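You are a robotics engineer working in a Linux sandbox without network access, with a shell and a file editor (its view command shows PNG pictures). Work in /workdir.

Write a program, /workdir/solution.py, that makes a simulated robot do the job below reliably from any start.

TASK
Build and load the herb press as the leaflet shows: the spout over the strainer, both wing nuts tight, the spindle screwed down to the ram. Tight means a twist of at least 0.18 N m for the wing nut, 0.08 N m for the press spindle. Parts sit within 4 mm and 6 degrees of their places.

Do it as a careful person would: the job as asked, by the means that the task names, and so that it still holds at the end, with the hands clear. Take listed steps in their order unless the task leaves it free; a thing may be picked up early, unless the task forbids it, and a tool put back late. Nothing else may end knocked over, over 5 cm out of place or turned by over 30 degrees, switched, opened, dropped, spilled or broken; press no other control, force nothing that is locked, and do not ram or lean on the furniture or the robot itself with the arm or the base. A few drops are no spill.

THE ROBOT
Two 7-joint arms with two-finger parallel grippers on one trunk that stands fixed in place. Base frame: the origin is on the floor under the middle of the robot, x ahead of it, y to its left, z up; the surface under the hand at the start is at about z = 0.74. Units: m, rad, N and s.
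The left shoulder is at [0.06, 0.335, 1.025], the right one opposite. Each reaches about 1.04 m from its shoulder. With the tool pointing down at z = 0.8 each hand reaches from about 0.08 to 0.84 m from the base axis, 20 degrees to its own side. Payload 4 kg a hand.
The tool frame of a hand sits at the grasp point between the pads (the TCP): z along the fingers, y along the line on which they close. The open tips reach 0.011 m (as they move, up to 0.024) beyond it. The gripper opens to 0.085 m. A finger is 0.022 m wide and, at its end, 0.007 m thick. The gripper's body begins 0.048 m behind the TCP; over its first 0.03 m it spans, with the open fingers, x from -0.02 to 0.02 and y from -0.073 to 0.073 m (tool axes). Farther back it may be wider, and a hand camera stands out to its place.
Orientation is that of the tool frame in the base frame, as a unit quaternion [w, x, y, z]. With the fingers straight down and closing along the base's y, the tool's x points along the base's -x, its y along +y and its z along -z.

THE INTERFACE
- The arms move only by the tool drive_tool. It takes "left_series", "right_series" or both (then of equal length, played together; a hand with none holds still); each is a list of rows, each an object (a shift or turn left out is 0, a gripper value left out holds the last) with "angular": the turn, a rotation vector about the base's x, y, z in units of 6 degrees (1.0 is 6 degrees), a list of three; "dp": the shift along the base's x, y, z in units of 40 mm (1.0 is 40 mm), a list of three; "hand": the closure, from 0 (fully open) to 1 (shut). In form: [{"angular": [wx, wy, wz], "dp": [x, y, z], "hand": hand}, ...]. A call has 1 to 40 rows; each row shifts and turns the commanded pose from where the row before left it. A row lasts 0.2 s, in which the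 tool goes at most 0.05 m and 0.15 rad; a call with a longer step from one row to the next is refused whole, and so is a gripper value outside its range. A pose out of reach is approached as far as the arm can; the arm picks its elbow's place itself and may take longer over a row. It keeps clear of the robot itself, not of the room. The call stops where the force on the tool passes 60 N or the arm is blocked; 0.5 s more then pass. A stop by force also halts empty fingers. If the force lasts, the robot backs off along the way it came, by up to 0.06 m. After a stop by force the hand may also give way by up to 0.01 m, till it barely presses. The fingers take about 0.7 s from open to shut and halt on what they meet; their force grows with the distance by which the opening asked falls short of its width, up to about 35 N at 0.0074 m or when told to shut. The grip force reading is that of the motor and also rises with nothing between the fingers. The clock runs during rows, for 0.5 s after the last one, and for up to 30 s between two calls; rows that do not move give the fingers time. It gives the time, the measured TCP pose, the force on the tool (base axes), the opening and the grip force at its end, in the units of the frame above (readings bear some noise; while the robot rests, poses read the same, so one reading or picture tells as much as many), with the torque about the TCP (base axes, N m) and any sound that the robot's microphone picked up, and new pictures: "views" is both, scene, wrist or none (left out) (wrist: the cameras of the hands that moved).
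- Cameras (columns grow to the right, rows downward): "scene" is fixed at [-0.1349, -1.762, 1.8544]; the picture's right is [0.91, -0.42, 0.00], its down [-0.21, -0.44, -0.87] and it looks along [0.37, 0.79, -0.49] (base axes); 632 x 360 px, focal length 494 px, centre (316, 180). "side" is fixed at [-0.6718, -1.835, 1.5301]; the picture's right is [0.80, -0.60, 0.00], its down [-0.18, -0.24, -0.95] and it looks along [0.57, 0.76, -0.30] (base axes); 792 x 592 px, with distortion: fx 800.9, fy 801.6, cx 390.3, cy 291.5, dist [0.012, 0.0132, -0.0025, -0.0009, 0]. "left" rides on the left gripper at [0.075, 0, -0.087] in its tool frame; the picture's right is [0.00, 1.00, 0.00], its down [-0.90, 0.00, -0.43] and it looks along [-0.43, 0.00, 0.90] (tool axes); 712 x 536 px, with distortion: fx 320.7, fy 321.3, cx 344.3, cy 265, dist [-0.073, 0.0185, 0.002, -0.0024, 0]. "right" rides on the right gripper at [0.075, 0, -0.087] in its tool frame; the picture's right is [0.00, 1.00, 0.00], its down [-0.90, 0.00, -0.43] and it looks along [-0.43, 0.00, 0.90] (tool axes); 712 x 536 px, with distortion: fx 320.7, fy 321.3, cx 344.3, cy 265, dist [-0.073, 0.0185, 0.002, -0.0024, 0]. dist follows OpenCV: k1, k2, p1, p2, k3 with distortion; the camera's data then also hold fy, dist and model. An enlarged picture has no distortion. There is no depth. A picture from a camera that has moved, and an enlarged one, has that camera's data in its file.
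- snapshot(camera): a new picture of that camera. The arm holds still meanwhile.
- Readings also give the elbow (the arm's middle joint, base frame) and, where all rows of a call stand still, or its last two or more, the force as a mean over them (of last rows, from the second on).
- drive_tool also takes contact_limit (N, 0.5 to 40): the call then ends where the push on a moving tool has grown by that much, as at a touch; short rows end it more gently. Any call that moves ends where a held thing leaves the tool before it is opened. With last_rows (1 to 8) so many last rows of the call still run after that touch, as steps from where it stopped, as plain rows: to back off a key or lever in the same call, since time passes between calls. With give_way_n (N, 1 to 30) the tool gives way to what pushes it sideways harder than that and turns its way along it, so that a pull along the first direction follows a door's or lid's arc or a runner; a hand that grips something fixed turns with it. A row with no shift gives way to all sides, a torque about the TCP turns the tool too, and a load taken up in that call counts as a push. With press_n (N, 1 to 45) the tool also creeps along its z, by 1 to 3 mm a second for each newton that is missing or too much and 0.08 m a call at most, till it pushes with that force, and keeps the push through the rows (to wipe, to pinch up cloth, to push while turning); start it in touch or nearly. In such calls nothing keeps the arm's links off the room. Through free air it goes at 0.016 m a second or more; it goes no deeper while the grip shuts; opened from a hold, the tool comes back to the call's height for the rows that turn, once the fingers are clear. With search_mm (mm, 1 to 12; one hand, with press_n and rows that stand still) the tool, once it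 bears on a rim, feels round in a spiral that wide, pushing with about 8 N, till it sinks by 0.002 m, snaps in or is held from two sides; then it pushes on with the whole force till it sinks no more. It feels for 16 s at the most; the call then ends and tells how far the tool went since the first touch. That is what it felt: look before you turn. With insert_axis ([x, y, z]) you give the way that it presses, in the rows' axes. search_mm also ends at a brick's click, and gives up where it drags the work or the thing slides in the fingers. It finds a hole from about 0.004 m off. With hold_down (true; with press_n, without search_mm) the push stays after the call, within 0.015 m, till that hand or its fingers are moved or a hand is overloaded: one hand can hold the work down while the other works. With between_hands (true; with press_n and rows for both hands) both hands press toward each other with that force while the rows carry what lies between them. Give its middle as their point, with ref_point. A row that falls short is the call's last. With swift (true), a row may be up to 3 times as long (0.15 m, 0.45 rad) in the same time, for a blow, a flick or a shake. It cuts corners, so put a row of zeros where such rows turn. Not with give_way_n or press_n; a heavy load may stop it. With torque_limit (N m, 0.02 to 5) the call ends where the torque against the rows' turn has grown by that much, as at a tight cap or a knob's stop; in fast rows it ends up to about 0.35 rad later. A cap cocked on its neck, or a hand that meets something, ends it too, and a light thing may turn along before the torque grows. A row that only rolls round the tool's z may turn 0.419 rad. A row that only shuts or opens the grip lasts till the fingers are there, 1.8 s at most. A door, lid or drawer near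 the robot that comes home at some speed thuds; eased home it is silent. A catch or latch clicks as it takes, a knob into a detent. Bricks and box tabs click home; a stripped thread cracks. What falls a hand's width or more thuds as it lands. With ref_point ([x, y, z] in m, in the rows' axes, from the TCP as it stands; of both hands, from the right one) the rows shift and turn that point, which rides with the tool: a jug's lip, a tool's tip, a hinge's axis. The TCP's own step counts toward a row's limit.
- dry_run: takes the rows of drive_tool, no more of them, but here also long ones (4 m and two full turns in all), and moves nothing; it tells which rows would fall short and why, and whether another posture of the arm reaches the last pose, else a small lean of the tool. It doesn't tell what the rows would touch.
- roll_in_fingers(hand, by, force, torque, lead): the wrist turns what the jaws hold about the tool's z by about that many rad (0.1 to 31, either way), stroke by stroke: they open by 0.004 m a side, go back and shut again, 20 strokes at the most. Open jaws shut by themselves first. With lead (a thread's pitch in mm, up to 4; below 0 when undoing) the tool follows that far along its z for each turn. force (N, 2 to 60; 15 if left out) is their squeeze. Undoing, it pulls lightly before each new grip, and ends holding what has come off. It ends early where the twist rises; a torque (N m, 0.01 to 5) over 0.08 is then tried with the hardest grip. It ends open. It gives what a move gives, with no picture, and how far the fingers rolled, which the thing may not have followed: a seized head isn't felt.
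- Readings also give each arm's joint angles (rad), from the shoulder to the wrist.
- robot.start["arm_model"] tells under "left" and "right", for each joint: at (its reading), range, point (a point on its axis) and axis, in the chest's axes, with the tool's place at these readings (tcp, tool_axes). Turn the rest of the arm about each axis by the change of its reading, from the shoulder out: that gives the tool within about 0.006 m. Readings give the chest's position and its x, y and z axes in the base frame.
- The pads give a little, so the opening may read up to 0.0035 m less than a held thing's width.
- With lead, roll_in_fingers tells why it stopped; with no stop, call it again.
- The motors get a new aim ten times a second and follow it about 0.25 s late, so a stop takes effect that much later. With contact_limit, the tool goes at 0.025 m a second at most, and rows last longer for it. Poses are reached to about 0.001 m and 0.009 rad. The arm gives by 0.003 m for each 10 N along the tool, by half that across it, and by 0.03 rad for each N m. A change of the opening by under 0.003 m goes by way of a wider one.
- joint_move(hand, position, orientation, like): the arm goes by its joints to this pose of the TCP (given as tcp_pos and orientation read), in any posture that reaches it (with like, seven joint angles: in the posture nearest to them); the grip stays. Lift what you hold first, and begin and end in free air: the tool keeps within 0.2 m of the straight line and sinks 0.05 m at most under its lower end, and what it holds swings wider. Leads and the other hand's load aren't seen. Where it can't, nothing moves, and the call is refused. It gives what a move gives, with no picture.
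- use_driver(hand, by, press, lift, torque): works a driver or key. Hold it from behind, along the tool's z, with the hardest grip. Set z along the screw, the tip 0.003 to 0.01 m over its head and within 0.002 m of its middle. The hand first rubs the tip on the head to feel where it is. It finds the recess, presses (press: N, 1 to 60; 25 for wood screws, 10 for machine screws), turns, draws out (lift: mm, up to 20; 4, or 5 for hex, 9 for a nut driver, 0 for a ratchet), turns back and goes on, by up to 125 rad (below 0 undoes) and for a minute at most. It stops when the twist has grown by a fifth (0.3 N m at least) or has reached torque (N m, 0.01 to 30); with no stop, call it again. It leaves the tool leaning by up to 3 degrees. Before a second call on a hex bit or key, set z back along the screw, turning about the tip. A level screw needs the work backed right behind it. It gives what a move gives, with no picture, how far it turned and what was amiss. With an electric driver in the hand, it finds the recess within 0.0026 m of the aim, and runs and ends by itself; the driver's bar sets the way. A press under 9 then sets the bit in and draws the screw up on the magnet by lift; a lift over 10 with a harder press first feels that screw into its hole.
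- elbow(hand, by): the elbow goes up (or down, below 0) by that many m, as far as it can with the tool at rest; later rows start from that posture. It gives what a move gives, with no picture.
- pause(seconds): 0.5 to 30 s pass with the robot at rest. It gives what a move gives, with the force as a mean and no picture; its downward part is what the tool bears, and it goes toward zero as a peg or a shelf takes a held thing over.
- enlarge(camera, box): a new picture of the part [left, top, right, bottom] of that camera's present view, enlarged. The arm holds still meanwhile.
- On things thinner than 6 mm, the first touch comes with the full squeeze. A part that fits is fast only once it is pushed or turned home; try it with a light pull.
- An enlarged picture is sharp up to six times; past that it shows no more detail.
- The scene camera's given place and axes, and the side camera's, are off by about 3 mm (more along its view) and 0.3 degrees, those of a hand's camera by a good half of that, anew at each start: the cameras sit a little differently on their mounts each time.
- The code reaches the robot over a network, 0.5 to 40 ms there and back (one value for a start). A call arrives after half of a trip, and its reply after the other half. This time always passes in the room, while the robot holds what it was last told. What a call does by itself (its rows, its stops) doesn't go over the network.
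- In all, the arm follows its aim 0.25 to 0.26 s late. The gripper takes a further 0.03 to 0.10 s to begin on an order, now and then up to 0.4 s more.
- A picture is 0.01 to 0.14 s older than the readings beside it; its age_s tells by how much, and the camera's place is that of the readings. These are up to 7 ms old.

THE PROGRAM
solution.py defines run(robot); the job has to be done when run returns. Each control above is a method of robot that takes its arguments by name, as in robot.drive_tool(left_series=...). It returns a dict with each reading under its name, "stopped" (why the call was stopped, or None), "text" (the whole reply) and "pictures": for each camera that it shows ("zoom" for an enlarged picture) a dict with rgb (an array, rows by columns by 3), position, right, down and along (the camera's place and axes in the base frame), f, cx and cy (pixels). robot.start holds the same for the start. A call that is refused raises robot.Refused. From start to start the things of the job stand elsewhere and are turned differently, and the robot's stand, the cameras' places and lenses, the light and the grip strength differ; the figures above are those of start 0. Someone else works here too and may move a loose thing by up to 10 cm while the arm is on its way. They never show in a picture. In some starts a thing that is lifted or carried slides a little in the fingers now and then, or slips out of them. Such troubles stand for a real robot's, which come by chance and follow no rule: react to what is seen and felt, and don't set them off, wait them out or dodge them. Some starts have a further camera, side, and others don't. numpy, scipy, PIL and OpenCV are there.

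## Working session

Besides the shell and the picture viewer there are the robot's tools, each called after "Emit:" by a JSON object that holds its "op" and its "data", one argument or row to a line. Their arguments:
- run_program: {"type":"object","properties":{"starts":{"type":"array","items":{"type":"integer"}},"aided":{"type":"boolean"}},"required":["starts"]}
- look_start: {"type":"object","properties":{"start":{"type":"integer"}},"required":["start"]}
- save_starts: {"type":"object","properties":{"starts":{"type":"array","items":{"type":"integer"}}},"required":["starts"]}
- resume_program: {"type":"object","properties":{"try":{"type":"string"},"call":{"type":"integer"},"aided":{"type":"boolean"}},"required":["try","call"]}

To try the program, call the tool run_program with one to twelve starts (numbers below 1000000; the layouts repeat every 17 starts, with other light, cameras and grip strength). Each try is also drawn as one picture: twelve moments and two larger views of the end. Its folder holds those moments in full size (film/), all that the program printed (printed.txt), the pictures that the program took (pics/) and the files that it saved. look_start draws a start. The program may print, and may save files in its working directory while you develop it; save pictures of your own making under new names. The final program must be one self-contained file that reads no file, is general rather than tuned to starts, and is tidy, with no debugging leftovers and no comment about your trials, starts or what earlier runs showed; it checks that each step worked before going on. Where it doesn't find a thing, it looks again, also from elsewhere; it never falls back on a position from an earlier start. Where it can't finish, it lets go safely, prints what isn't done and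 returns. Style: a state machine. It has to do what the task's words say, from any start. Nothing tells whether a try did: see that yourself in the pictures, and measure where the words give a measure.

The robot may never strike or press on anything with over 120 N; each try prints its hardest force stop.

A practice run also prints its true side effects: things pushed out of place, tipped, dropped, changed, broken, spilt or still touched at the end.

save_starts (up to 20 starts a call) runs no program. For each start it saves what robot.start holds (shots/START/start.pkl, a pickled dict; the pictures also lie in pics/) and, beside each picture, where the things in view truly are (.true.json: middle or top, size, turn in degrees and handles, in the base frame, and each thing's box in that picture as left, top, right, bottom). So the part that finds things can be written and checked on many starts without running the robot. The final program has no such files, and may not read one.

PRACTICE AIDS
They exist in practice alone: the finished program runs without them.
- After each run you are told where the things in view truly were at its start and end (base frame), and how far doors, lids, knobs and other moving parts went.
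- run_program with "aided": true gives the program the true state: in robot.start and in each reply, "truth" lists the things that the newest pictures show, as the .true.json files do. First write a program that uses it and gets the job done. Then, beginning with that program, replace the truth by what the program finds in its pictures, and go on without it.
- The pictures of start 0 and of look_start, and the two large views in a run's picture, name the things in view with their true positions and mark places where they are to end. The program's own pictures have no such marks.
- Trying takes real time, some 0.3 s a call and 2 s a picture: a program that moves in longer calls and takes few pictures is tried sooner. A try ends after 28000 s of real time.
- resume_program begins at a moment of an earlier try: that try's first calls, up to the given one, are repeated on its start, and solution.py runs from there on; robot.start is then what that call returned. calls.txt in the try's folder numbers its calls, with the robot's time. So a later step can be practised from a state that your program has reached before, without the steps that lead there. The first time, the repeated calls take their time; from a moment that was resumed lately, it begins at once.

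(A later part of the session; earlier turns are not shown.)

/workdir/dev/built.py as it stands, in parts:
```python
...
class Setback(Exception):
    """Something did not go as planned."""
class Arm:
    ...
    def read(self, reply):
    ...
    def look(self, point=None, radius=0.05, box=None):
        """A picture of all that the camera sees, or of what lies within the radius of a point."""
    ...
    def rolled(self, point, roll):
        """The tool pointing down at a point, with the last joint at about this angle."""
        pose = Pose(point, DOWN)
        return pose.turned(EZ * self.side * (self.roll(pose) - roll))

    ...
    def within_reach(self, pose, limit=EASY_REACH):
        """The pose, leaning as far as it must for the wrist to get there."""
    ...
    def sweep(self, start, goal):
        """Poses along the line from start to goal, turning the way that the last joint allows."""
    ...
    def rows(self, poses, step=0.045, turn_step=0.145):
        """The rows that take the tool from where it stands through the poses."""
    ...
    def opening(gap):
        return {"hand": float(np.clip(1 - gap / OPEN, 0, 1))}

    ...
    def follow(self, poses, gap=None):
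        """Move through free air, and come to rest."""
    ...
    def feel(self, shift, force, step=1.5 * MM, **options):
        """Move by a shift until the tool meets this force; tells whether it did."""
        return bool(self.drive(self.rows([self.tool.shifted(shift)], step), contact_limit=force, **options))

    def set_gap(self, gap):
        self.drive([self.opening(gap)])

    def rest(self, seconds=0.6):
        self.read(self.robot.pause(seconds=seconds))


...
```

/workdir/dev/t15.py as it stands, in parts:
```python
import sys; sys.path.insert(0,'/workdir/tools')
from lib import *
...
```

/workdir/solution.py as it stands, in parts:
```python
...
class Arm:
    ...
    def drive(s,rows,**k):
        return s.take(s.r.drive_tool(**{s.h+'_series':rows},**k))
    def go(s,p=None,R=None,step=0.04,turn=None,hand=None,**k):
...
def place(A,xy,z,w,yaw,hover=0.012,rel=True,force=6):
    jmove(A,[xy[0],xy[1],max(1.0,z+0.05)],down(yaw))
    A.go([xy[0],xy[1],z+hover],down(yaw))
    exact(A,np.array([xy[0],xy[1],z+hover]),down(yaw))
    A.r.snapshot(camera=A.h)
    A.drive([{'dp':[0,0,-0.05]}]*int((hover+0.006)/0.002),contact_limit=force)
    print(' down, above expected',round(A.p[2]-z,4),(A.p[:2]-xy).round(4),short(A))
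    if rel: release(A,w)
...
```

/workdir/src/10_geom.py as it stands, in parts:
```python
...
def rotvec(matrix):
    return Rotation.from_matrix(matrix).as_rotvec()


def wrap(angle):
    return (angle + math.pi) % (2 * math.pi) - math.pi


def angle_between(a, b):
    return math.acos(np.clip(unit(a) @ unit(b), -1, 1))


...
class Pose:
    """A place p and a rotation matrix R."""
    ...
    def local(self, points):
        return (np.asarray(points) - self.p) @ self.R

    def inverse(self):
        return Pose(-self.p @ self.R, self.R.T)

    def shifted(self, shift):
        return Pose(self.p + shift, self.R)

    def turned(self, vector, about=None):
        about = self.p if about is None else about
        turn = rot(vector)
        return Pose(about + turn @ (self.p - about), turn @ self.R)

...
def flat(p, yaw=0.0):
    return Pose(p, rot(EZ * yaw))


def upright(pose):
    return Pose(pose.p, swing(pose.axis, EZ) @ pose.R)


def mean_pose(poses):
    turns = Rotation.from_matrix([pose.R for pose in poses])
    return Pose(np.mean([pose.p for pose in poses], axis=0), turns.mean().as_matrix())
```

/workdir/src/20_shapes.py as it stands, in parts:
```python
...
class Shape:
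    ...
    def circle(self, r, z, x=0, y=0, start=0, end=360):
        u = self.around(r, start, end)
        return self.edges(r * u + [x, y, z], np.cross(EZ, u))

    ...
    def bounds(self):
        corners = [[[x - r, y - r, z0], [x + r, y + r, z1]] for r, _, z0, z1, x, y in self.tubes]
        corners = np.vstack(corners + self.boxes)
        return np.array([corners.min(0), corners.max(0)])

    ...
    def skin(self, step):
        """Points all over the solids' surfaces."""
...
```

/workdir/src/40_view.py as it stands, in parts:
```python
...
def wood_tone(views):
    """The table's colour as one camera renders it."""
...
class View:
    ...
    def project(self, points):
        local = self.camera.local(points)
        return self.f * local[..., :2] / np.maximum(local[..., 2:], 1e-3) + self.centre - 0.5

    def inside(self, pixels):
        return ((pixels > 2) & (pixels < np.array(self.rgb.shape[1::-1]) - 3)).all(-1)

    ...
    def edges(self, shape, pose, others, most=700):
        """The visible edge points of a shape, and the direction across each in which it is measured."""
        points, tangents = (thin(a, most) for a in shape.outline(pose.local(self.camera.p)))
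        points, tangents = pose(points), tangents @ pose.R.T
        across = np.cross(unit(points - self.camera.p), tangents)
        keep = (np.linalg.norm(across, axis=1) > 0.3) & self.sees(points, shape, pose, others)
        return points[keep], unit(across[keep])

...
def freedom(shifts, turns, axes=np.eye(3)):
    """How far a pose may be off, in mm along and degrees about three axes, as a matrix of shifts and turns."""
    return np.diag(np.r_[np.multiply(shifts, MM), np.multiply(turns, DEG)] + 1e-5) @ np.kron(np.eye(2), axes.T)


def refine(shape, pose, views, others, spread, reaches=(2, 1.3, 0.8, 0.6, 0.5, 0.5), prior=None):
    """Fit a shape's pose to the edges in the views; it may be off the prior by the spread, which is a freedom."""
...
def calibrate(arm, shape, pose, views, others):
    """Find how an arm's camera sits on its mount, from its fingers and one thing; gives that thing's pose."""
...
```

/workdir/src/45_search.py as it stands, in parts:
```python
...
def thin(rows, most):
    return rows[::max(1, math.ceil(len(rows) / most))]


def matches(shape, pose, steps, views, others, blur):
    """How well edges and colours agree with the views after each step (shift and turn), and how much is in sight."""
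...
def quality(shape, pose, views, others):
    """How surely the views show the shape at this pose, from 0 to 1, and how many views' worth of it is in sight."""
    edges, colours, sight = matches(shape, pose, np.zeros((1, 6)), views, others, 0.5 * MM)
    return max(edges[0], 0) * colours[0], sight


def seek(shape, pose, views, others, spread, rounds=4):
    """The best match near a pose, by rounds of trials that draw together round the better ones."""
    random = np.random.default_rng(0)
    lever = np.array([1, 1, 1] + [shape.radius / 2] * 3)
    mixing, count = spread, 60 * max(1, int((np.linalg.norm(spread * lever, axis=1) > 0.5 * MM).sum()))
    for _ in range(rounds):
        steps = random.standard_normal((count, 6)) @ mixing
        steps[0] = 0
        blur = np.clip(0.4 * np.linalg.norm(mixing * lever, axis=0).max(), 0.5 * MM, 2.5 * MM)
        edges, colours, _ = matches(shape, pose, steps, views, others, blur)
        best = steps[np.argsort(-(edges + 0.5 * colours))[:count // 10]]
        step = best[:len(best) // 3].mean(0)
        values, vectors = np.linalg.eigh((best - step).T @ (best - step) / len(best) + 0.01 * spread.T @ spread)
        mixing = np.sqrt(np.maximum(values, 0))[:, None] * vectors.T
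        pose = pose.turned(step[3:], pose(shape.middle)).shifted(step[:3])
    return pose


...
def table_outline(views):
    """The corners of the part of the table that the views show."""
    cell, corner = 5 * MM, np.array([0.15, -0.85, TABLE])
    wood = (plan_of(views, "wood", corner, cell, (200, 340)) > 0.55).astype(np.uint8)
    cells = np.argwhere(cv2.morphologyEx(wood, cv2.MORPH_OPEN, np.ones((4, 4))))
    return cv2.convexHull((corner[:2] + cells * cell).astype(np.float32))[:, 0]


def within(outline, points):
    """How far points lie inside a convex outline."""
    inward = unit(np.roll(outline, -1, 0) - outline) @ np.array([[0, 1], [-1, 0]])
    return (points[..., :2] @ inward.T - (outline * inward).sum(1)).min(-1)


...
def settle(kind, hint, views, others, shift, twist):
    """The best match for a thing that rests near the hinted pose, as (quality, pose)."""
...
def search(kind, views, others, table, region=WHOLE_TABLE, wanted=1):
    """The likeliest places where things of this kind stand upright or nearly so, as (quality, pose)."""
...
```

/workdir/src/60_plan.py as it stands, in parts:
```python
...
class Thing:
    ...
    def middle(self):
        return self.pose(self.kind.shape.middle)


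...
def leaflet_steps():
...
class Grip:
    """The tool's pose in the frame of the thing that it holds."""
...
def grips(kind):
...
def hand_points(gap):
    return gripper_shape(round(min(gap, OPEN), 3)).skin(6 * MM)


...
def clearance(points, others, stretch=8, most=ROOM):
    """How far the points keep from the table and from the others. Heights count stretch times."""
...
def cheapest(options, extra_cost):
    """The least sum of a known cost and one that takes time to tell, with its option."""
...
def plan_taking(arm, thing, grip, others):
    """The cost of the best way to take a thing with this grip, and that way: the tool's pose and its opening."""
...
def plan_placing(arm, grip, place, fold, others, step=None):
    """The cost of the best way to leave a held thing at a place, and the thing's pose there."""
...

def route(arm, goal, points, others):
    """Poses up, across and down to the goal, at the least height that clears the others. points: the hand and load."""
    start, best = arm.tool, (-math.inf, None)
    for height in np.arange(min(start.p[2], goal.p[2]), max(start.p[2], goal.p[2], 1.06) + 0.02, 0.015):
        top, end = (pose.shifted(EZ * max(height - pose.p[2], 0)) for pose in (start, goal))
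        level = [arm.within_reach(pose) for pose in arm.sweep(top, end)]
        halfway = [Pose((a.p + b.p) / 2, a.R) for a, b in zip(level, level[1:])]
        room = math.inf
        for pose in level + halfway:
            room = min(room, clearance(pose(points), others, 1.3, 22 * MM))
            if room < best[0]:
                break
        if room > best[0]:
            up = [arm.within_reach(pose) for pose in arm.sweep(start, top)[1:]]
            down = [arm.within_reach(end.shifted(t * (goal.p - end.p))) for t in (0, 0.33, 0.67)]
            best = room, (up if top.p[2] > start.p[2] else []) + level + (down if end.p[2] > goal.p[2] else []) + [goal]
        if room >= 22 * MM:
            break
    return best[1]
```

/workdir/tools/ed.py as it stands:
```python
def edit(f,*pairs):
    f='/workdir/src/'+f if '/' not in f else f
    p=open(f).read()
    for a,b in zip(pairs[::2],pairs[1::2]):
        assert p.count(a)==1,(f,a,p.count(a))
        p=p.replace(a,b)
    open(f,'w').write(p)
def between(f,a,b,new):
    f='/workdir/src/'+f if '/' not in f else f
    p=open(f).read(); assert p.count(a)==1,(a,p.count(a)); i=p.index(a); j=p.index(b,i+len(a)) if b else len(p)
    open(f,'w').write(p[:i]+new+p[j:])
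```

```bash
cd /workdir && cat > src/70_job.py <<'E'


# ---------------------------------------------------------------- the job

class State(Enum):
    SURVEY = auto()
    CHOOSE = auto()
    FIND = auto()
    APPROACH = auto()
    GRASP = auto()
    CARRY = auto()
    ALIGN = auto()
    INSERT = auto()
    SET_DOWN = auto()
    START_THREAD = auto()
    SCREW = auto()
    TIGHTEN = auto()
    CHECK = auto()
    RECOVER = auto()
    FINISH = auto()


# Where the hands stand to look over the table: x, the lean outward in degrees, and y of the left and the right hand.
STATIONS = ((0.40, 0, 0.14, -0.44), (0.40, 0, 0.44, -0.14), (0.62, 10, 0.44, -0.14), (0.62, 10, 0.14, -0.44))
SEARCH_ORDER = (TEAL_TRAY, CREAM_TRAY, LEAFLET, PAN, BEAM, DISC, SPINDLE, BAG, STRAINER, CUP, BASKET, RAM, COLLAR, NUT)
ON_TABLE = freedom((4, 4, 0), (0, 0, 2))
DETOUR = 12
LAST_ROLL = 2.3


class Job:
    """The state machine. Each state is a method that gives the next state."""

    def __init__(self, robot):
        self.robot = robot
        self.arms = [Arm(robot, "left"), Arm(robot, "right")]
        self.steps = leaflet_steps()
        self.things, self.overview, self.table, self.frame = [], [], None, None
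        self.arm = self.step = self.thing = self.grip = self.taking = self.place = None
        self.direct, self.holding, self.turned, self.setbacks = True, False, 0, 0

    def run(self, state=State.SURVEY):
        while state:
            checkpoint(self, state)  # dev
            try:
                state = getattr(self, state.name.lower())()
            except (Setback, self.robot.Refused) as setback:
                print(f"{state.name.lower()}: {setback}")
                self.setbacks += 1
                state = None if state is State.FINISH else State.RECOVER if self.setbacks < 8 else State.FINISH

    # What is known about the table

    def others(self, *but):
        return [(thing.kind.shape, thing.pose) for thing in self.things if thing not in but]

    def loose(self, kind):
        return [thing for thing in self.things if thing.kind is kind and not thing.seated]

    def seat(self, step):
        """Where a step's part belongs."""
        seat = self.frame.pose @ flat(np.array([*step.spot, step.height]) * MM)
        for thing in self.things:
            if thing.seated and thing.kind is step.guide:
                seat.p[:2] = thing.pose.p[:2]
        return seat

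    def move_frame(self, pose):
        change = pose @ self.frame.pose.inverse()
        for thing in self.things:
            if thing.seated or thing is self.frame:
                thing.pose = change @ thing.pose

    def search_near(self, thing, views, distance=0.14):
        """Look for a thing round where it was; tells whether it was found."""
        but = [other for other in self.things if other is thing or thing is self.frame and other.seated]
        region = (thing.pose.p[:2] - distance, thing.pose.p[:2] + distance)
        for merit, pose in search(thing.kind, views, self.others(*but), self.table, region):
            note("found again", thing.kind.name, merit, pose.p, (pose.p - thing.pose.p) / MM)  # dev
            if thing is self.frame:
                self.move_frame(pose)
            thing.pose, thing.views = pose, list(views)
            return True
        return False

    def review(self, view):
        """Follow the things in a wide picture that are no longer where they were."""
        for thing in self.things:
            if not thing.seated and not (self.holding and thing is self.thing):
                merit, sight = quality(thing.kind.shape, thing.pose, [view], self.others(thing))
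                in_view = view.inside(view.project(thing.pose(thing.kind.shape.skin(0.02)))).mean() > 0.8
                if in_view and sight > 0.9 and merit < 0.4 * thing.kind.least:
                    note("poor", thing.kind.name, merit, sight)  # dev
                    self.search_near(thing, [view])

    def sight(self, thing, shift=2.5):
        """Fit a loose thing to a new close picture; tells whether it is there."""
        kind, others = thing.kind, self.others(thing)
        view = self.arm.look(thing.middle, kind.shape.radius + 0.015)
        merit, pose = settle(kind, thing.pose, [view], others, shift, 4)
        note("sight", kind.name, merit, (pose.p - thing.pose.p) / MM)  # dev
        if merit < 0.6 * kind.least:
            show("missed", view, kind, pose, others)  # dev
            return False
        views = [old for old in thing.views if quality(kind.shape, pose, [old], others)[0] > 0.3 * kind.least]
        rise, lean = kind.slack
        spread = freedom((3, 3, rise), (lean, lean, 5 * bool(kind.fold)))
        thing.views = views + [view]
        thing.pose = refine(kind.shape, thing.pose if len(views) > 1 and np.linalg.norm(pose.p - thing.pose.p) < 1.5 * MM
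                            else pose, thing.views, others, spread)
        note("   at", thing.pose.p, "tilt", angle_between(thing.pose.axis, EZ) / DEG, "views", len(thing.views))  # dev
        show("sight", view, kind, thing.pose, others)  # dev
        return True

    def sight_frame(self):
        """Fit the frame to a new picture."""
        view, others = self.arm.look(self.frame.middle - 0.03 * EZ, 0.13), self.others(self.frame)
        fits = [refine(FRAME.shape, self.frame.pose, [view], others, ON_TABLE)]
        merits = [quality(FRAME.shape, fits[0], [view], others)[0]]
        note("frame", merits[0], (fits[0].p - self.frame.pose.p) / MM, (fits[0].yaw - self.frame.pose.yaw) / DEG)  # dev
        show("frame", view, FRAME, fits[0], others)  # dev
        self.move_frame(fits[0])

    def sight_load(self):
        """Fit the held thing to a new picture: it may sit a little off in the fingers, or have slid."""
        arm, thing, shape = self.arm, self.thing, self.thing.kind.shape
        self.check_hold()
        view, others = arm.look(thing.middle, shape.radius + 0.008), self.others(thing)
        expected, twist = view.tool @ self.grip.pose.inverse(), 2 * bool(thing.kind.fold)
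        firm = freedom((1.5, 0.5, 1), (0.7, 2, twist), view.tool.R)
        slack = freedom((4, 0.5, 5), (1, 7, 2 * twist), view.tool.R)
        fits = [refine(shape, expected, [view], others, firm),
                refine(shape, seek(shape, expected, [view], others, slack, 5), [view], others, firm)]
        merits = [agreement(shape, pose, [view], others) for pose in fits]
        thing.pose = fits[int(merits[1] > 1.12 * merits[0])]
        note("load", merits, *[((f.p - expected.p) @ view.tool.R / MM, rotvec(f.R @ expected.R.T) @ view.tool.R / DEG) for f in fits])  # dev
        show("load", view, thing.kind, thing.pose, others)  # dev
        self.grip = Grip(thing.pose.inverse() @ view.tool, self.grip.width, 0)

    def check_hold(self):
        if self.arm.gap < self.grip.width - 4 * MM:
            raise Setback(f"the {self.thing.kind.name} has left the fingers")
        self.thing.pose = self.arm.tool @ self.grip.pose.inverse()

    # Moving about

    def move_both(self, goals):
        series = [arm.rows(arm.sweep(arm.tool, goal)) for arm, goal in zip(self.arms, goals)]
        length = max(map(len, series)) + 2
        left, right = ([Arm.opening(OPEN)] + rows + [{}] * (length - len(rows)) for rows in series)
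        for first in range(0, length + 1, 40):
            reply = self.robot.drive_tool(left_series=left[first:first + 40], right_series=right[first:first + 40])
            if any([arm.read(reply) for arm in self.arms]):
                raise Setback(f"the arms were stopped: {reply['stopped']}")
        note("both", *[(a.tool.p, a.joints) for a in self.arms])  # dev

    def travel(self, arm, goal, gap=None):
        """Take a hand, with what it holds, over everything to the goal."""
        loaded = self.holding and arm is self.arm
        points = thin(hand_points(max(arm.gap, gap or 0)), 1600)
        if loaded:
            points = np.vstack([points, self.grip.pose.local(self.thing.kind.shape.skin(6 * MM))])
        goal = arm.within_reach(goal)
        poses = route(arm, goal, points, self.others(*[self.thing] * loaded))
        arm.follow(poses, gap)
        arm.go(goal, 4 * MM)

    def park(self, arm):
        goal = arm.rolled((0.34, 0.5 * arm.side, 1.06), 1.5)
        if np.linalg.norm(arm.tool.p - goal.p) > 0.02:
            self.travel(arm, goal)

    def use(self, arm):
        self.arm = arm
        self.park(self.arms[arm is self.arms[0]])

    def rise(self, height):
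        arm = self.arm
        arm.follow([arm.within_reach(arm.tool.shifted(t * height * EZ), FARTHEST - 0.015 * t) for t in (0.25, 0.5, 1)])

    def let_go(self):
        """Open the fingers a little and draw them up clear of the thing."""
        arm, shape = self.arm, self.thing.kind.shape
        arm.set_gap(self.grip.width + 9 * MM)
        self.holding = False
        self.rise(max(self.thing.pose.p[2] + shape.bounds[1, 2] + 0.055 - arm.tool.p[2], 0.03))

    # The states

    def survey(self):
        """Look over the whole table, set the cameras true on the frame, and find everything."""
        views = []
        for x, lean, *ys in STATIONS:
            self.move_both([Pose((x, y, 1.09), rot(-EY * lean * DEG) @ DOWN) for y in ys])
            views += [arm.look(box=(110, 0, 602, 370)) for arm in self.arms]
        for arm in self.arms:
            arm.wood = wood_tone([view for view in views if view.arm is arm])
        self.table = table_outline(views)
        found = search(FRAME, views, [], self.table)
        if not found:
            raise Setback("the press frame is not to be seen")
        self.frame = Thing(FRAME, found[0][1])
        self.things = [self.frame]
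        fits = []
        for arm in self.arms:
            self.use(arm)
            for roll in (2.1, 0, -2.1):
                self.travel(arm, arm.rolled((*self.frame.pose.p[:2], 0.99), roll))
                views.append(arm.look(self.frame.middle - 0.03 * EZ, 0.13))
            fits.append(calibrate(arm, FRAME.shape, self.frame.pose, [v for v in views if v.arm is arm], []))
            note("calibrated", fits[-1].p, fits[-1].yaw / DEG, arm.mount_error.p / MM, rotvec(arm.mount_error.R) / DEG, arm.mount.p)  # dev
        self.frame.pose = mean_pose(fits)
        self.overview = views
        for kind in SEARCH_ORDER:
            for merit, pose in search(kind, views, self.others(), self.table, wanted=kind.count):
                note("found", kind.name, merit, pose.p, round(pose.yaw / DEG), round(angle_between(pose.axis, EZ) / DEG))  # dev
                self.things.append(Thing(kind, pose, [view for view in views if view.inside(view.project(pose.p))]))
        return State.CHOOSE

    def choose(self):
        """Pick the next step, and the part, the arm and the grip for it."""
        to_do = [step for step in self.steps if not step.thing]
        if not to_do:
            return State.FINISH
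        self.step, kind = to_do[0], to_do[0].kind
        if not self.loose(kind):
            return State.FIND
        self.plan([step for step in to_do if step.kind is kind], self.loose(kind), self.arms)
        return State.APPROACH

    def plan(self, steps, things, arms):
        def cost_of(option):
            step, thing, arm, grip = option
            others = self.others(thing)
            taking, way = plan_taking(arm, thing, grip, others)
            if taking == math.inf:
                return taking
            placing = plan_placing(arm, grip, self.seat(step), thing.kind.fold, others, step)[0]
            ways[option] = way, placing < DETOUR + 8
            return taking + min(placing, DETOUR + 8)

        ways = {}
        options = [(option[3].cost + 0.1 * (option[2] is not self.arm), option)
                   for option in product(steps, things, arms, grips(things[0].kind))]
        cost, option = cheapest(options, cost_of)
        if option is None:
            raise Setback(f"there is no way to take hold of the {things[0].kind.name}")
        self.step, self.thing, arm, self.grip = option
        self.taking, self.direct = ways[option]
        note("plan", arm.hand, "cost", cost, "grip", self.grip.cost, self.grip.width, "direct", self.direct, "open", self.taking[1], "yaw", self.taking[0].yaw / DEG, "lean", angle_between(self.taking[0].axis, -EZ) / DEG)  # dev
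        self.use(arm)

    def find(self):
        raise Setback("lost")

    def above(self, gap):
        """The planned grasp, raised until the fingertips are this far over the thing."""
        tool, top = self.taking[0], self.thing.pose(self.thing.kind.shape.skin(0.01))[:, 2].max()
        return tool.shifted(EZ * max(top + gap + 0.024 - tool.p[2], 0.01))

    def approach(self):
        """Go over the part and see that it, and what is round it, is still there."""
        self.travel(self.arm, self.above(0.06), self.taking[1])
        was = self.thing.pose
        self.review(self.arm.look())
        if not self.sight(self.thing):
            return State.FIND
        arm = self.arm
        self.plan([self.step], [self.thing], self.arms)
        if np.linalg.norm(self.thing.pose.p - was.p) > 0.015 or arm is not self.arm:
            return State.APPROACH
        return State.GRASP

    def grasp(self):
        arm, thing = self.arm, self.thing
        in_thing = thing.pose.inverse() @ self.taking[0]
        self.travel(arm, self.above(0.012), self.taking[1])
        if not self.sight(thing, 1.5):
            return State.FIND
        tool = thing.pose @ in_thing
        arm.go(arm.within_reach(tool.shifted(EZ * (arm.tool.p[2] - tool.p[2])), FARTHEST), 1 * MM)
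        if arm.drive(arm.rows([tool], 3 * MM), contact_limit=4) and arm.tool.p[2] > tool.p[2] + 2 * MM:
            raise Setback(f"the fingers met something on their way down to the {thing.kind.name}")
        arm.go(tool, 1.2 * MM)
        arm.set_gap(self.grip.width - 10 * MM)
        if abs(arm.gap - self.grip.width) > 4 * MM:
            raise Setback(f"the fingers did not close on the {thing.kind.name} as expected")
        self.holding, thing.views = True, []
        return State.CARRY

    def free_spot(self):
        """A clear place on the bare table that the hand reaches and from which the part can be taken well."""
        arm, kind, others = self.arm, self.thing.kind, self.others(self.thing)
        margin = kind.shape.radius + 0.015
        disc = np.array([(r * math.cos(a), r * math.sin(a), 0.004) for r in np.linspace(0, margin, 5) for a in range(19)])
        options = []
        for x, y in product(np.arange(0.3, 0.7, 0.015), np.arange(-0.3, 0.3, 0.015)):
            for level in (0, 5 * MM):
                spot = np.array([x, y, TABLE + level])
                on_tray = any(within_tray(thing, spot, margin) for thing in self.things)
                if within(self.table, spot) > margin + 0.01 and on_tray == (level > 0):
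                    strain = min(other.strain(other.rolled(spot + 0.03 * EZ, 0)) + other.strain(
                        other.rolled(self.seat(self.step).p + 0.03 * EZ, 0)) for other in self.arms)
                    options.append((strain + 3 * np.linalg.norm(spot - self.frame.pose.p), tuple(spot)))

        def cost_of(spot):
            room = clearance(disc + spot, others, 100, 0.04)
            if room <= 0:
                return math.inf
            return 4 * (1 - room / 0.04) + plan_placing(arm, self.grip, flat(spot), 0, others)[0]

        spot = cheapest(options, cost_of)[1]
        if spot is None:
            raise Setback(f"there is no free place to set the {kind.name} down")
        return flat(spot)

    def aim(self):
        """Settle where and how the held part goes next: to its seat, or to a free spot for a new grip."""
        kind, others = self.thing.kind, self.others(self.thing)
        if self.direct:
            cost, self.place = plan_placing(self.arm, self.grip, self.seat(self.step), kind.fold, others, self.step)
            self.direct = cost < DETOUR + 25
        if not self.direct:
            cost, self.place = plan_placing(self.arm, self.grip, self.free_spot(), 0, others)
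        note("aim", self.direct, cost, self.place.p, "tool yaw", (self.place @ self.grip.pose).yaw / DEG)  # dev

    def over_place(self, gap):
        return (self.place @ self.grip.pose).shifted(EZ * (gap + self.direct * self.step.entry * MM))

    def carry(self):
        self.aim()
        self.travel(self.arm, self.over_place(0.02))
        return State.ALIGN if self.direct else State.SET_DOWN

    def align(self):
        """Measure the frame and the held part, and bring the part just over its seat."""
        self.check_hold()
        self.sight_frame()
        self.sight_load()
        yaw = self.over_place(0).yaw
        self.aim()
        if not self.direct or abs(wrap(self.over_place(0).yaw - yaw)) > 20 * DEG:
            return State.CARRY
        for _ in range(3):
            self.arm.go(self.over_place(3 * MM), 0.8 * MM)
            self.sight_load()
            if np.linalg.norm(self.over_place(3 * MM).p - self.arm.tool.p) < 2 * MM:
                break
        self.arm.go(self.over_place(3 * MM), 0.45 * MM)
        return State.START_THREAD if self.step.pitch else State.INSERT

    def lower(self, goal, force=4):
        """Lower the held part until it bears; gives how far the tool stayed above the goal."""
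        arm = self.arm
        arm.feel(EZ * (goal.p[2] - 4 * MM - arm.tool.p[2]), force)
        self.check_hold()
        note("lowered", (arm.tool.p - goal.p) / MM)  # dev
        return arm.tool.p[2] - goal.p[2]

    def insert(self):
        goal = self.place @ self.grip.pose
        short = self.lower(goal)
        if short > 2.5 * MM:
            self.arm.drive([{}] * 5, press_n=8, search_mm=3, insert_axis=[0, 0, -1])
            short = self.arm.tool.p[2] - goal.p[2]
            note("searched", (self.arm.tool.p - goal.p) / MM)  # dev
        self.check_hold()
        self.let_go()
        return State.CHECK

    def set_down(self):
        self.sight_load()
        self.arm.go(self.over_place(4 * MM), 1.5 * MM)
        self.lower(self.place @ self.grip.pose, 3)
        self.let_go()
        return State.CHOOSE

    def turn(self, angle, step, **options):
        """Turn the held part clockwise, following its thread; gives the reason where that was stopped."""
        count = math.ceil(angle / step)
        row = {"angular": [0, 0, -angle / count / (6 * DEG)],
               "dp": [0, 0, -angle / count / (2 * math.pi) * self.step.pitch * MM / 0.04]}
        yaw = self.arm.tool.yaw
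        stopped = self.arm.drive([row] * count, **options)
        self.turned += (yaw - self.arm.tool.yaw + 0.5) % (2 * math.pi) - 0.5
        return stopped

    def start_thread(self):
        arm = self.arm
        goal = self.place @ self.grip.pose
        self.lower(goal, 3)
        angle = LAST_ROLL - arm.side * arm.joints[6]
        z = arm.tool.p[2]
        poses = [arm.tool.turned(-EZ * t, self.thing.pose.p) for t in np.linspace(0, angle, 2 + int(angle / 0.14))[1:]]
        arm.drive(arm.rows(poses), press_n=3, insert_axis=[0, 0, -1])
        note("sank", (z - arm.tool.p[2]) / MM, "of", angle / 2 / math.pi * self.step.pitch)  # dev
        held = arm.feel(2.5 * MM * EZ, 2.5, 0.5 * MM)
        note("pull", held)  # dev
        self.check_hold()
        self.turned = angle
        return State.SCREW

    def regrip(self):
        """Open, turn the hand back, and take the part again, straight and in the middle."""
        arm, kind = self.arm, self.thing.kind
        back = math.pi if kind.fold else LAST_ROLL + arm.side * arm.joints[6]
        arm.set_gap(self.grip.width + (0.036 if kind.fold else 0.012))
        count = math.ceil(back / 0.39)
        arm.drive([{"angular": [0, 0, back / count / (6 * DEG)]}] * count + [{}])
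        arm.set_gap(self.grip.width - 10 * MM)

    def screw(self):
        arm = self.arm
        for _ in range(24):
            self.regrip()
            if self.turn(LAST_ROLL - arm.side * arm.joints[6], 0.15, torque_limit=0.09):
                break
        note("turned", self.turned / 2 / math.pi)  # dev
        return State.TIGHTEN

    def tighten(self):
        arm = self.arm
        for _ in range(12):
            arm.rest()
            note("twist", arm.moment, arm.force)  # dev
            if arm.moment[2] > self.step.twist:
                break
            self.turn(0.04, 0.04)
        self.thing.pose = arm.tool @ self.grip.pose.inverse()
        self.let_go()
        return State.CHECK

    def check(self):
        """See that the part sits where it belongs."""
        arm, thing, step = self.arm, self.thing, self.step
        shape, others = thing.kind.shape, self.others(thing)
        seat = Pose(self.seat(step).p - step.travel * MM * EZ, upright(thing.pose).R)
        view = arm.look(seat(shape.middle), shape.radius + 0.015)
        pose = refine(shape, seat, [view], others, freedom((2, 2, 1), (1.5, 1.5, 4 * bool(thing.kind.fold))), (3, 2, 1.3, 0.8, 0.6, 0.5))
        note("check", agreement(shape, pose, [view], others), quality(shape, pose, [view], others), (pose.p - seat.p) / MM, angle_between(pose.axis, EZ) / DEG, wrap(pose.yaw - self.frame.pose.yaw) / DEG)  # dev
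        show("check", view, thing.kind, pose, others)  # dev
        thing.pose, thing.seated, step.thing, self.setbacks = pose, True, thing, 0
        print(f"the {thing.kind.name} is in place")
        return State.CHOOSE

    def recover(self):
        return State.FINISH

    def finish(self):
        if self.holding:
            self.let_go()
        for arm in self.arms:
            self.park(arm)
        missing = [step.kind.name for step in self.steps if not step.thing]
        print("Not done: " + ", ".join(missing) if missing else "The press is built and loaded.")
        return None


def run(robot):
    Job(robot).run()
E
python - <<'E'
import sys; sys.path.insert(0,'/workdir/tools')
from ed import *
edit('45_search.py','''def seek(''','''def agreement(shape, pose, views, others):
    """How well the shape's edges alone agree with the views."""
    return matches(shape, pose, np.zeros((1, 6)), views, others, 0.3 * MM)[0][0]


def seek(''')
edit('60_plan.py','''def route(''','''def within_tray(thing, point, margin):
    return thing.kind in (TEAL_TRAY, CREAM_TRAY) and (
        abs(thing.pose.local(point)[:2]) < thing.kind.shape.bounds[1, :2] - margin).all()


def route(''')
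E
cat > dev/hooks.py <<'E'


# ======== dev hooks
import pickle, time, os, sys, io, traceback
np.set_printoptions(precision=4, suppress=True, linewidth=250)
LOG = None
T0 = time.time()
CALLS = [0]
def fmt(a):
    if isinstance(a, (float, np.floating)): return '%.3g' % a
    if isinstance(a, np.ndarray): return '[' + ' '.join(('%.4f' if 0.02 < abs(a).max() < 1.3 and len(a) == 3 and 0.7 < a[2] < 1.3 and a[0] > 0.2 else '%.2f') % v for v in a.ravel()) + ']'
    if isinstance(a, (list, tuple)): return '(' + ' '.join(map(fmt, a)) + ')'
    return str(a)
def note(*a):
    global LOG
    if LOG is None: LOG = open('log.txt', 'w')
    LOG.write(' '.join(map(fmt, a)) + '\n'); LOG.flush()
_print = print
def print(*a):
    _print(*a); note('>>', *a)
def trace(arm, n, options):
    r = arm.reply
    extra = [l for l in r['text'].split('\n') if not l.startswith(('left', 'right', 'chest', 'time_s'))]
    note('      .', CALLS[0], r['time_s'], arm.hand[0], n, options or '', arm.tool.p, 'yaw %.0f' % (arm.tool.yaw / DEG), 'gap %.1f' % (arm.gap * 1000), 'F', arm.force, 'M', arm.moment, 'q', arm.joints, *extra)
def show(name, view, kind, pose, others):
    im = (255 * (view.rgb / 255.) ** 0.75).astype(np.uint8)
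    p, _ = view.edges(kind.shape, pose, others)
    for q in view.project(p): cv2.circle(im, tuple(int(v * 16) for v in q), 18, (255, 0, 0), -1, cv2.LINE_AA, 4)
    cv2.imwrite('v%03d_%s_%s.jpg' % (CALLS[0], name, kind.name.split()[-1]), im[:, :, ::-1])
class Counting:
    def __init__(s, robot): s.r = robot; s.start = robot.start; s.Refused = robot.Refused
    def __getattr__(s, name):
        f = getattr(s.r, name)
        def call(**k):
            CALLS[0] += 1
            return f(**k)
        return call
SAVED = {}
class P(pickle.Pickler):
    def persistent_id(s, o):
        if isinstance(o, Counting): return ('robot',)
        if isinstance(o, Kind): return ('kind', o.name)
        if isinstance(o, State): return ('state', o.name)
        if isinstance(o, type) and o.__name__ in ('Job', 'Arm', 'Pose', 'View', 'Thing', 'Step', 'Grip'): return ('class', o.__name__)
        if isinstance(o, np.ndarray) and o.nbytes > 100000:
            if id(o) not in SAVED:
                SAVED[id(o)] = (o, os.path.abspath('a%d.npy' % len(SAVED)))
                if o.dtype == np.uint8: SAVED[id(o)] = (o, SAVED[id(o)][1][:-3] + 'png'); cv2.imwrite(SAVED[id(o)][1], o)
                else: SAVED[id(o)] = (o, None)
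            return ('array', os.path.basename(SAVED[id(o)][1] or ''), o.shape)
def load(path, robot=None):
    cache = {}
    class U(pickle.Unpickler):
        def persistent_load(s, p):
            if p[0] == 'robot': return robot
            if p[0] == 'kind': return [k for k in FIXTURES + PARTS if k.name == p[1]][0]
            if p[0] == 'state': return State[p[1]]
            if p[0] == 'class': return globals()[p[1]]
            if not p[1]: return np.ones(p[2], np.float32)
            if p[1] not in cache: cache[p[1]] = cv2.imread(os.path.join(os.path.dirname(path), p[1]))
            return cache[p[1]]
    return U(open(path, 'rb')).load()
def checkpoint(job, state):
    note('##', state.name, job.thing.kind.name if job.thing else '', 'call', CALLS[0], 'real %.0f' % (time.time() - T0), 'cpu %.0f' % time.process_time())
    P(open('c%03d_%s.pkl' % (CALLS[0], state.name), 'wb')).dump((job, state))
    if STOP_AT and STOP_AT(job, state): raise SystemExit
def run(robot):
    robot = Counting(robot)
    try:
        if RESUME:
            job, state = load(RESUME, robot); CALLS[0] = int(os.path.basename(RESUME)[1:].split('_')[0])
            fresh = leaflet_steps()
            for a, b in zip(job.steps, fresh): a.__dict__.update({k: v for k, v in b.__dict__.items() if k != 'thing'})
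            for k, v in Job.__new__(Job).__dict__.items(): job.__dict__.setdefault(k, v)
            if 'experiment' in globals(): return experiment(job, state)
            job.run(state)
        else: Job(robot).run()
    except SystemExit: pass
    except Exception: note(traceback.format_exc()); raise
E
cat > tools/mk.py <<'E'
"""mk.py [final] [resume=path] [stop=expr] [exp=file]"""
import sys,glob,re
a=dict(x.split('=',1) if '=' in x else (x,1) for x in sys.argv[1:])
src=''.join(open(f).read() for f in sorted(glob.glob('/workdir/src/[0-9]*.py')))
if 'final' in a: src=''.join(l for l in src.splitlines(True) if not l.rstrip().endswith('# dev'))
else:
    res=sorted(glob.glob('/workdir/runs/'+a['resume']))[-1] if 'resume' in a else None
    if res: print(res)
    src+=open('/workdir/dev/hooks.py').read()+f"\nRESUME={res!r}\nSTOP_AT={'lambda job,state: '+a['stop'] if 'stop' in a else None}\n"
    if 'exp' in a: src+=open(a['exp']).read()
open('/workdir/solution.py','w').write(src); compile(src,'s','exec'); print(len(src.splitlines()),'lines')
E
python tools/mk.py; df -h /workdir | tail -1; du -sh runs
```

```text
1719 lines
/dev/vda        252G  2.2G   80G   3% /
466M	runs
```

Emit:
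{"op": "run_program", "data": {
  "starts": [11]
}}

```text
start 11: the program ran to its end; ended at 454 s after 224 calls; force stops 0; side effects: none; picture: runs/013_start11/film.png
truly, at the start (base frame, m): press frame middle [0.567, -0.024, 0.833], turned -96.0 degrees; oil cup middle [0.396, 0.086, 0.755], turned 165.0 degrees; brass strainer middle [0.38, 0.165, 0.749], turned 131.0 degrees; drip pan middle [0.546, 0.386, 0.757], turned 19.0 degrees; drain disc middle [0.709, 0.158, 0.745], turned -60.0 degrees; herb bag middle [0.665, 0.371, 0.757], turned 3.0 degrees; stave basket middle [0.722, -0.177, 0.767], turned -7.0 degrees; press ram middle [0.507, -0.314, 0.766], turned 78.0 degrees; press beam middle [0.446, -0.407, 0.765], turned -18.0 degrees; brass collar middle [0.484, -0.174, 0.744], turned -60.0 degrees; brass collar middle [0.414, -0.147, 0.744], turned -39.0 degrees; wing nut middle [0.402, -0.05, 0.75], turned -32.0 degrees; wing nut middle [0.733, -0.338, 0.75], turned 120.0 degrees; press spindle middle [0.612, -0.324, 0.784], turned 77.0 degrees; cream parts tray middle [0.534, -0.324, 0.76], turned -90.0 degrees; teal parts tray middle [0.562, 0.329, 0.746], turned -90.0 degrees
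truly, at the end (base frame, m): press frame middle [0.567, -0.024, 0.833], turned -96.0 degrees; oil cup middle [0.512, -0.018, 0.767], turned -141.0 degrees; brass strainer middle [0.513, -0.018, 0.783], turned 95.0 degrees; drip pan middle [0.582, -0.024, 0.81], turned -97.0 degrees; drain disc middle [0.595, -0.027, 0.813], turned -142.0 degrees; herb bag middle [0.594, -0.027, 0.831], turned 4.0 degrees; stave basket middle [0.595, -0.027, 0.835], turned 31.0 degrees; press ram middle [0.595, -0.027, 0.865], turned 72.0 degrees; press beam middle [0.595, -0.028, 0.903], turned 84.0 degrees; brass collar middle [0.484, -0.174, 0.744], turned -60.0 degrees; brass collar middle [0.587, -0.106, 0.913], turned -52.0 degrees; wing nut middle [0.402, -0.05, 0.75], turned -32.0 degrees; wing nut middle [0.733, -0.338, 0.75], turned 120.0 degrees; press spindle middle [0.612, -0.324, 0.784], turned 77.0 degrees; cream parts tray middle [0.534, -0.324, 0.76], turned -90.0 degrees; teal parts tray middle [0.562, 0.329, 0.746], turned -90.0 degrees
the oil cup is in place
the strainer is in place
the drip pan is in place
the drain disc is in place
the herb bag is in place
the stave basket is in place
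the ram is in place
the beam is in place
align: there is no free place to set the collar down
Not done: collar, collar, wing nut, wing nut, spindle
```

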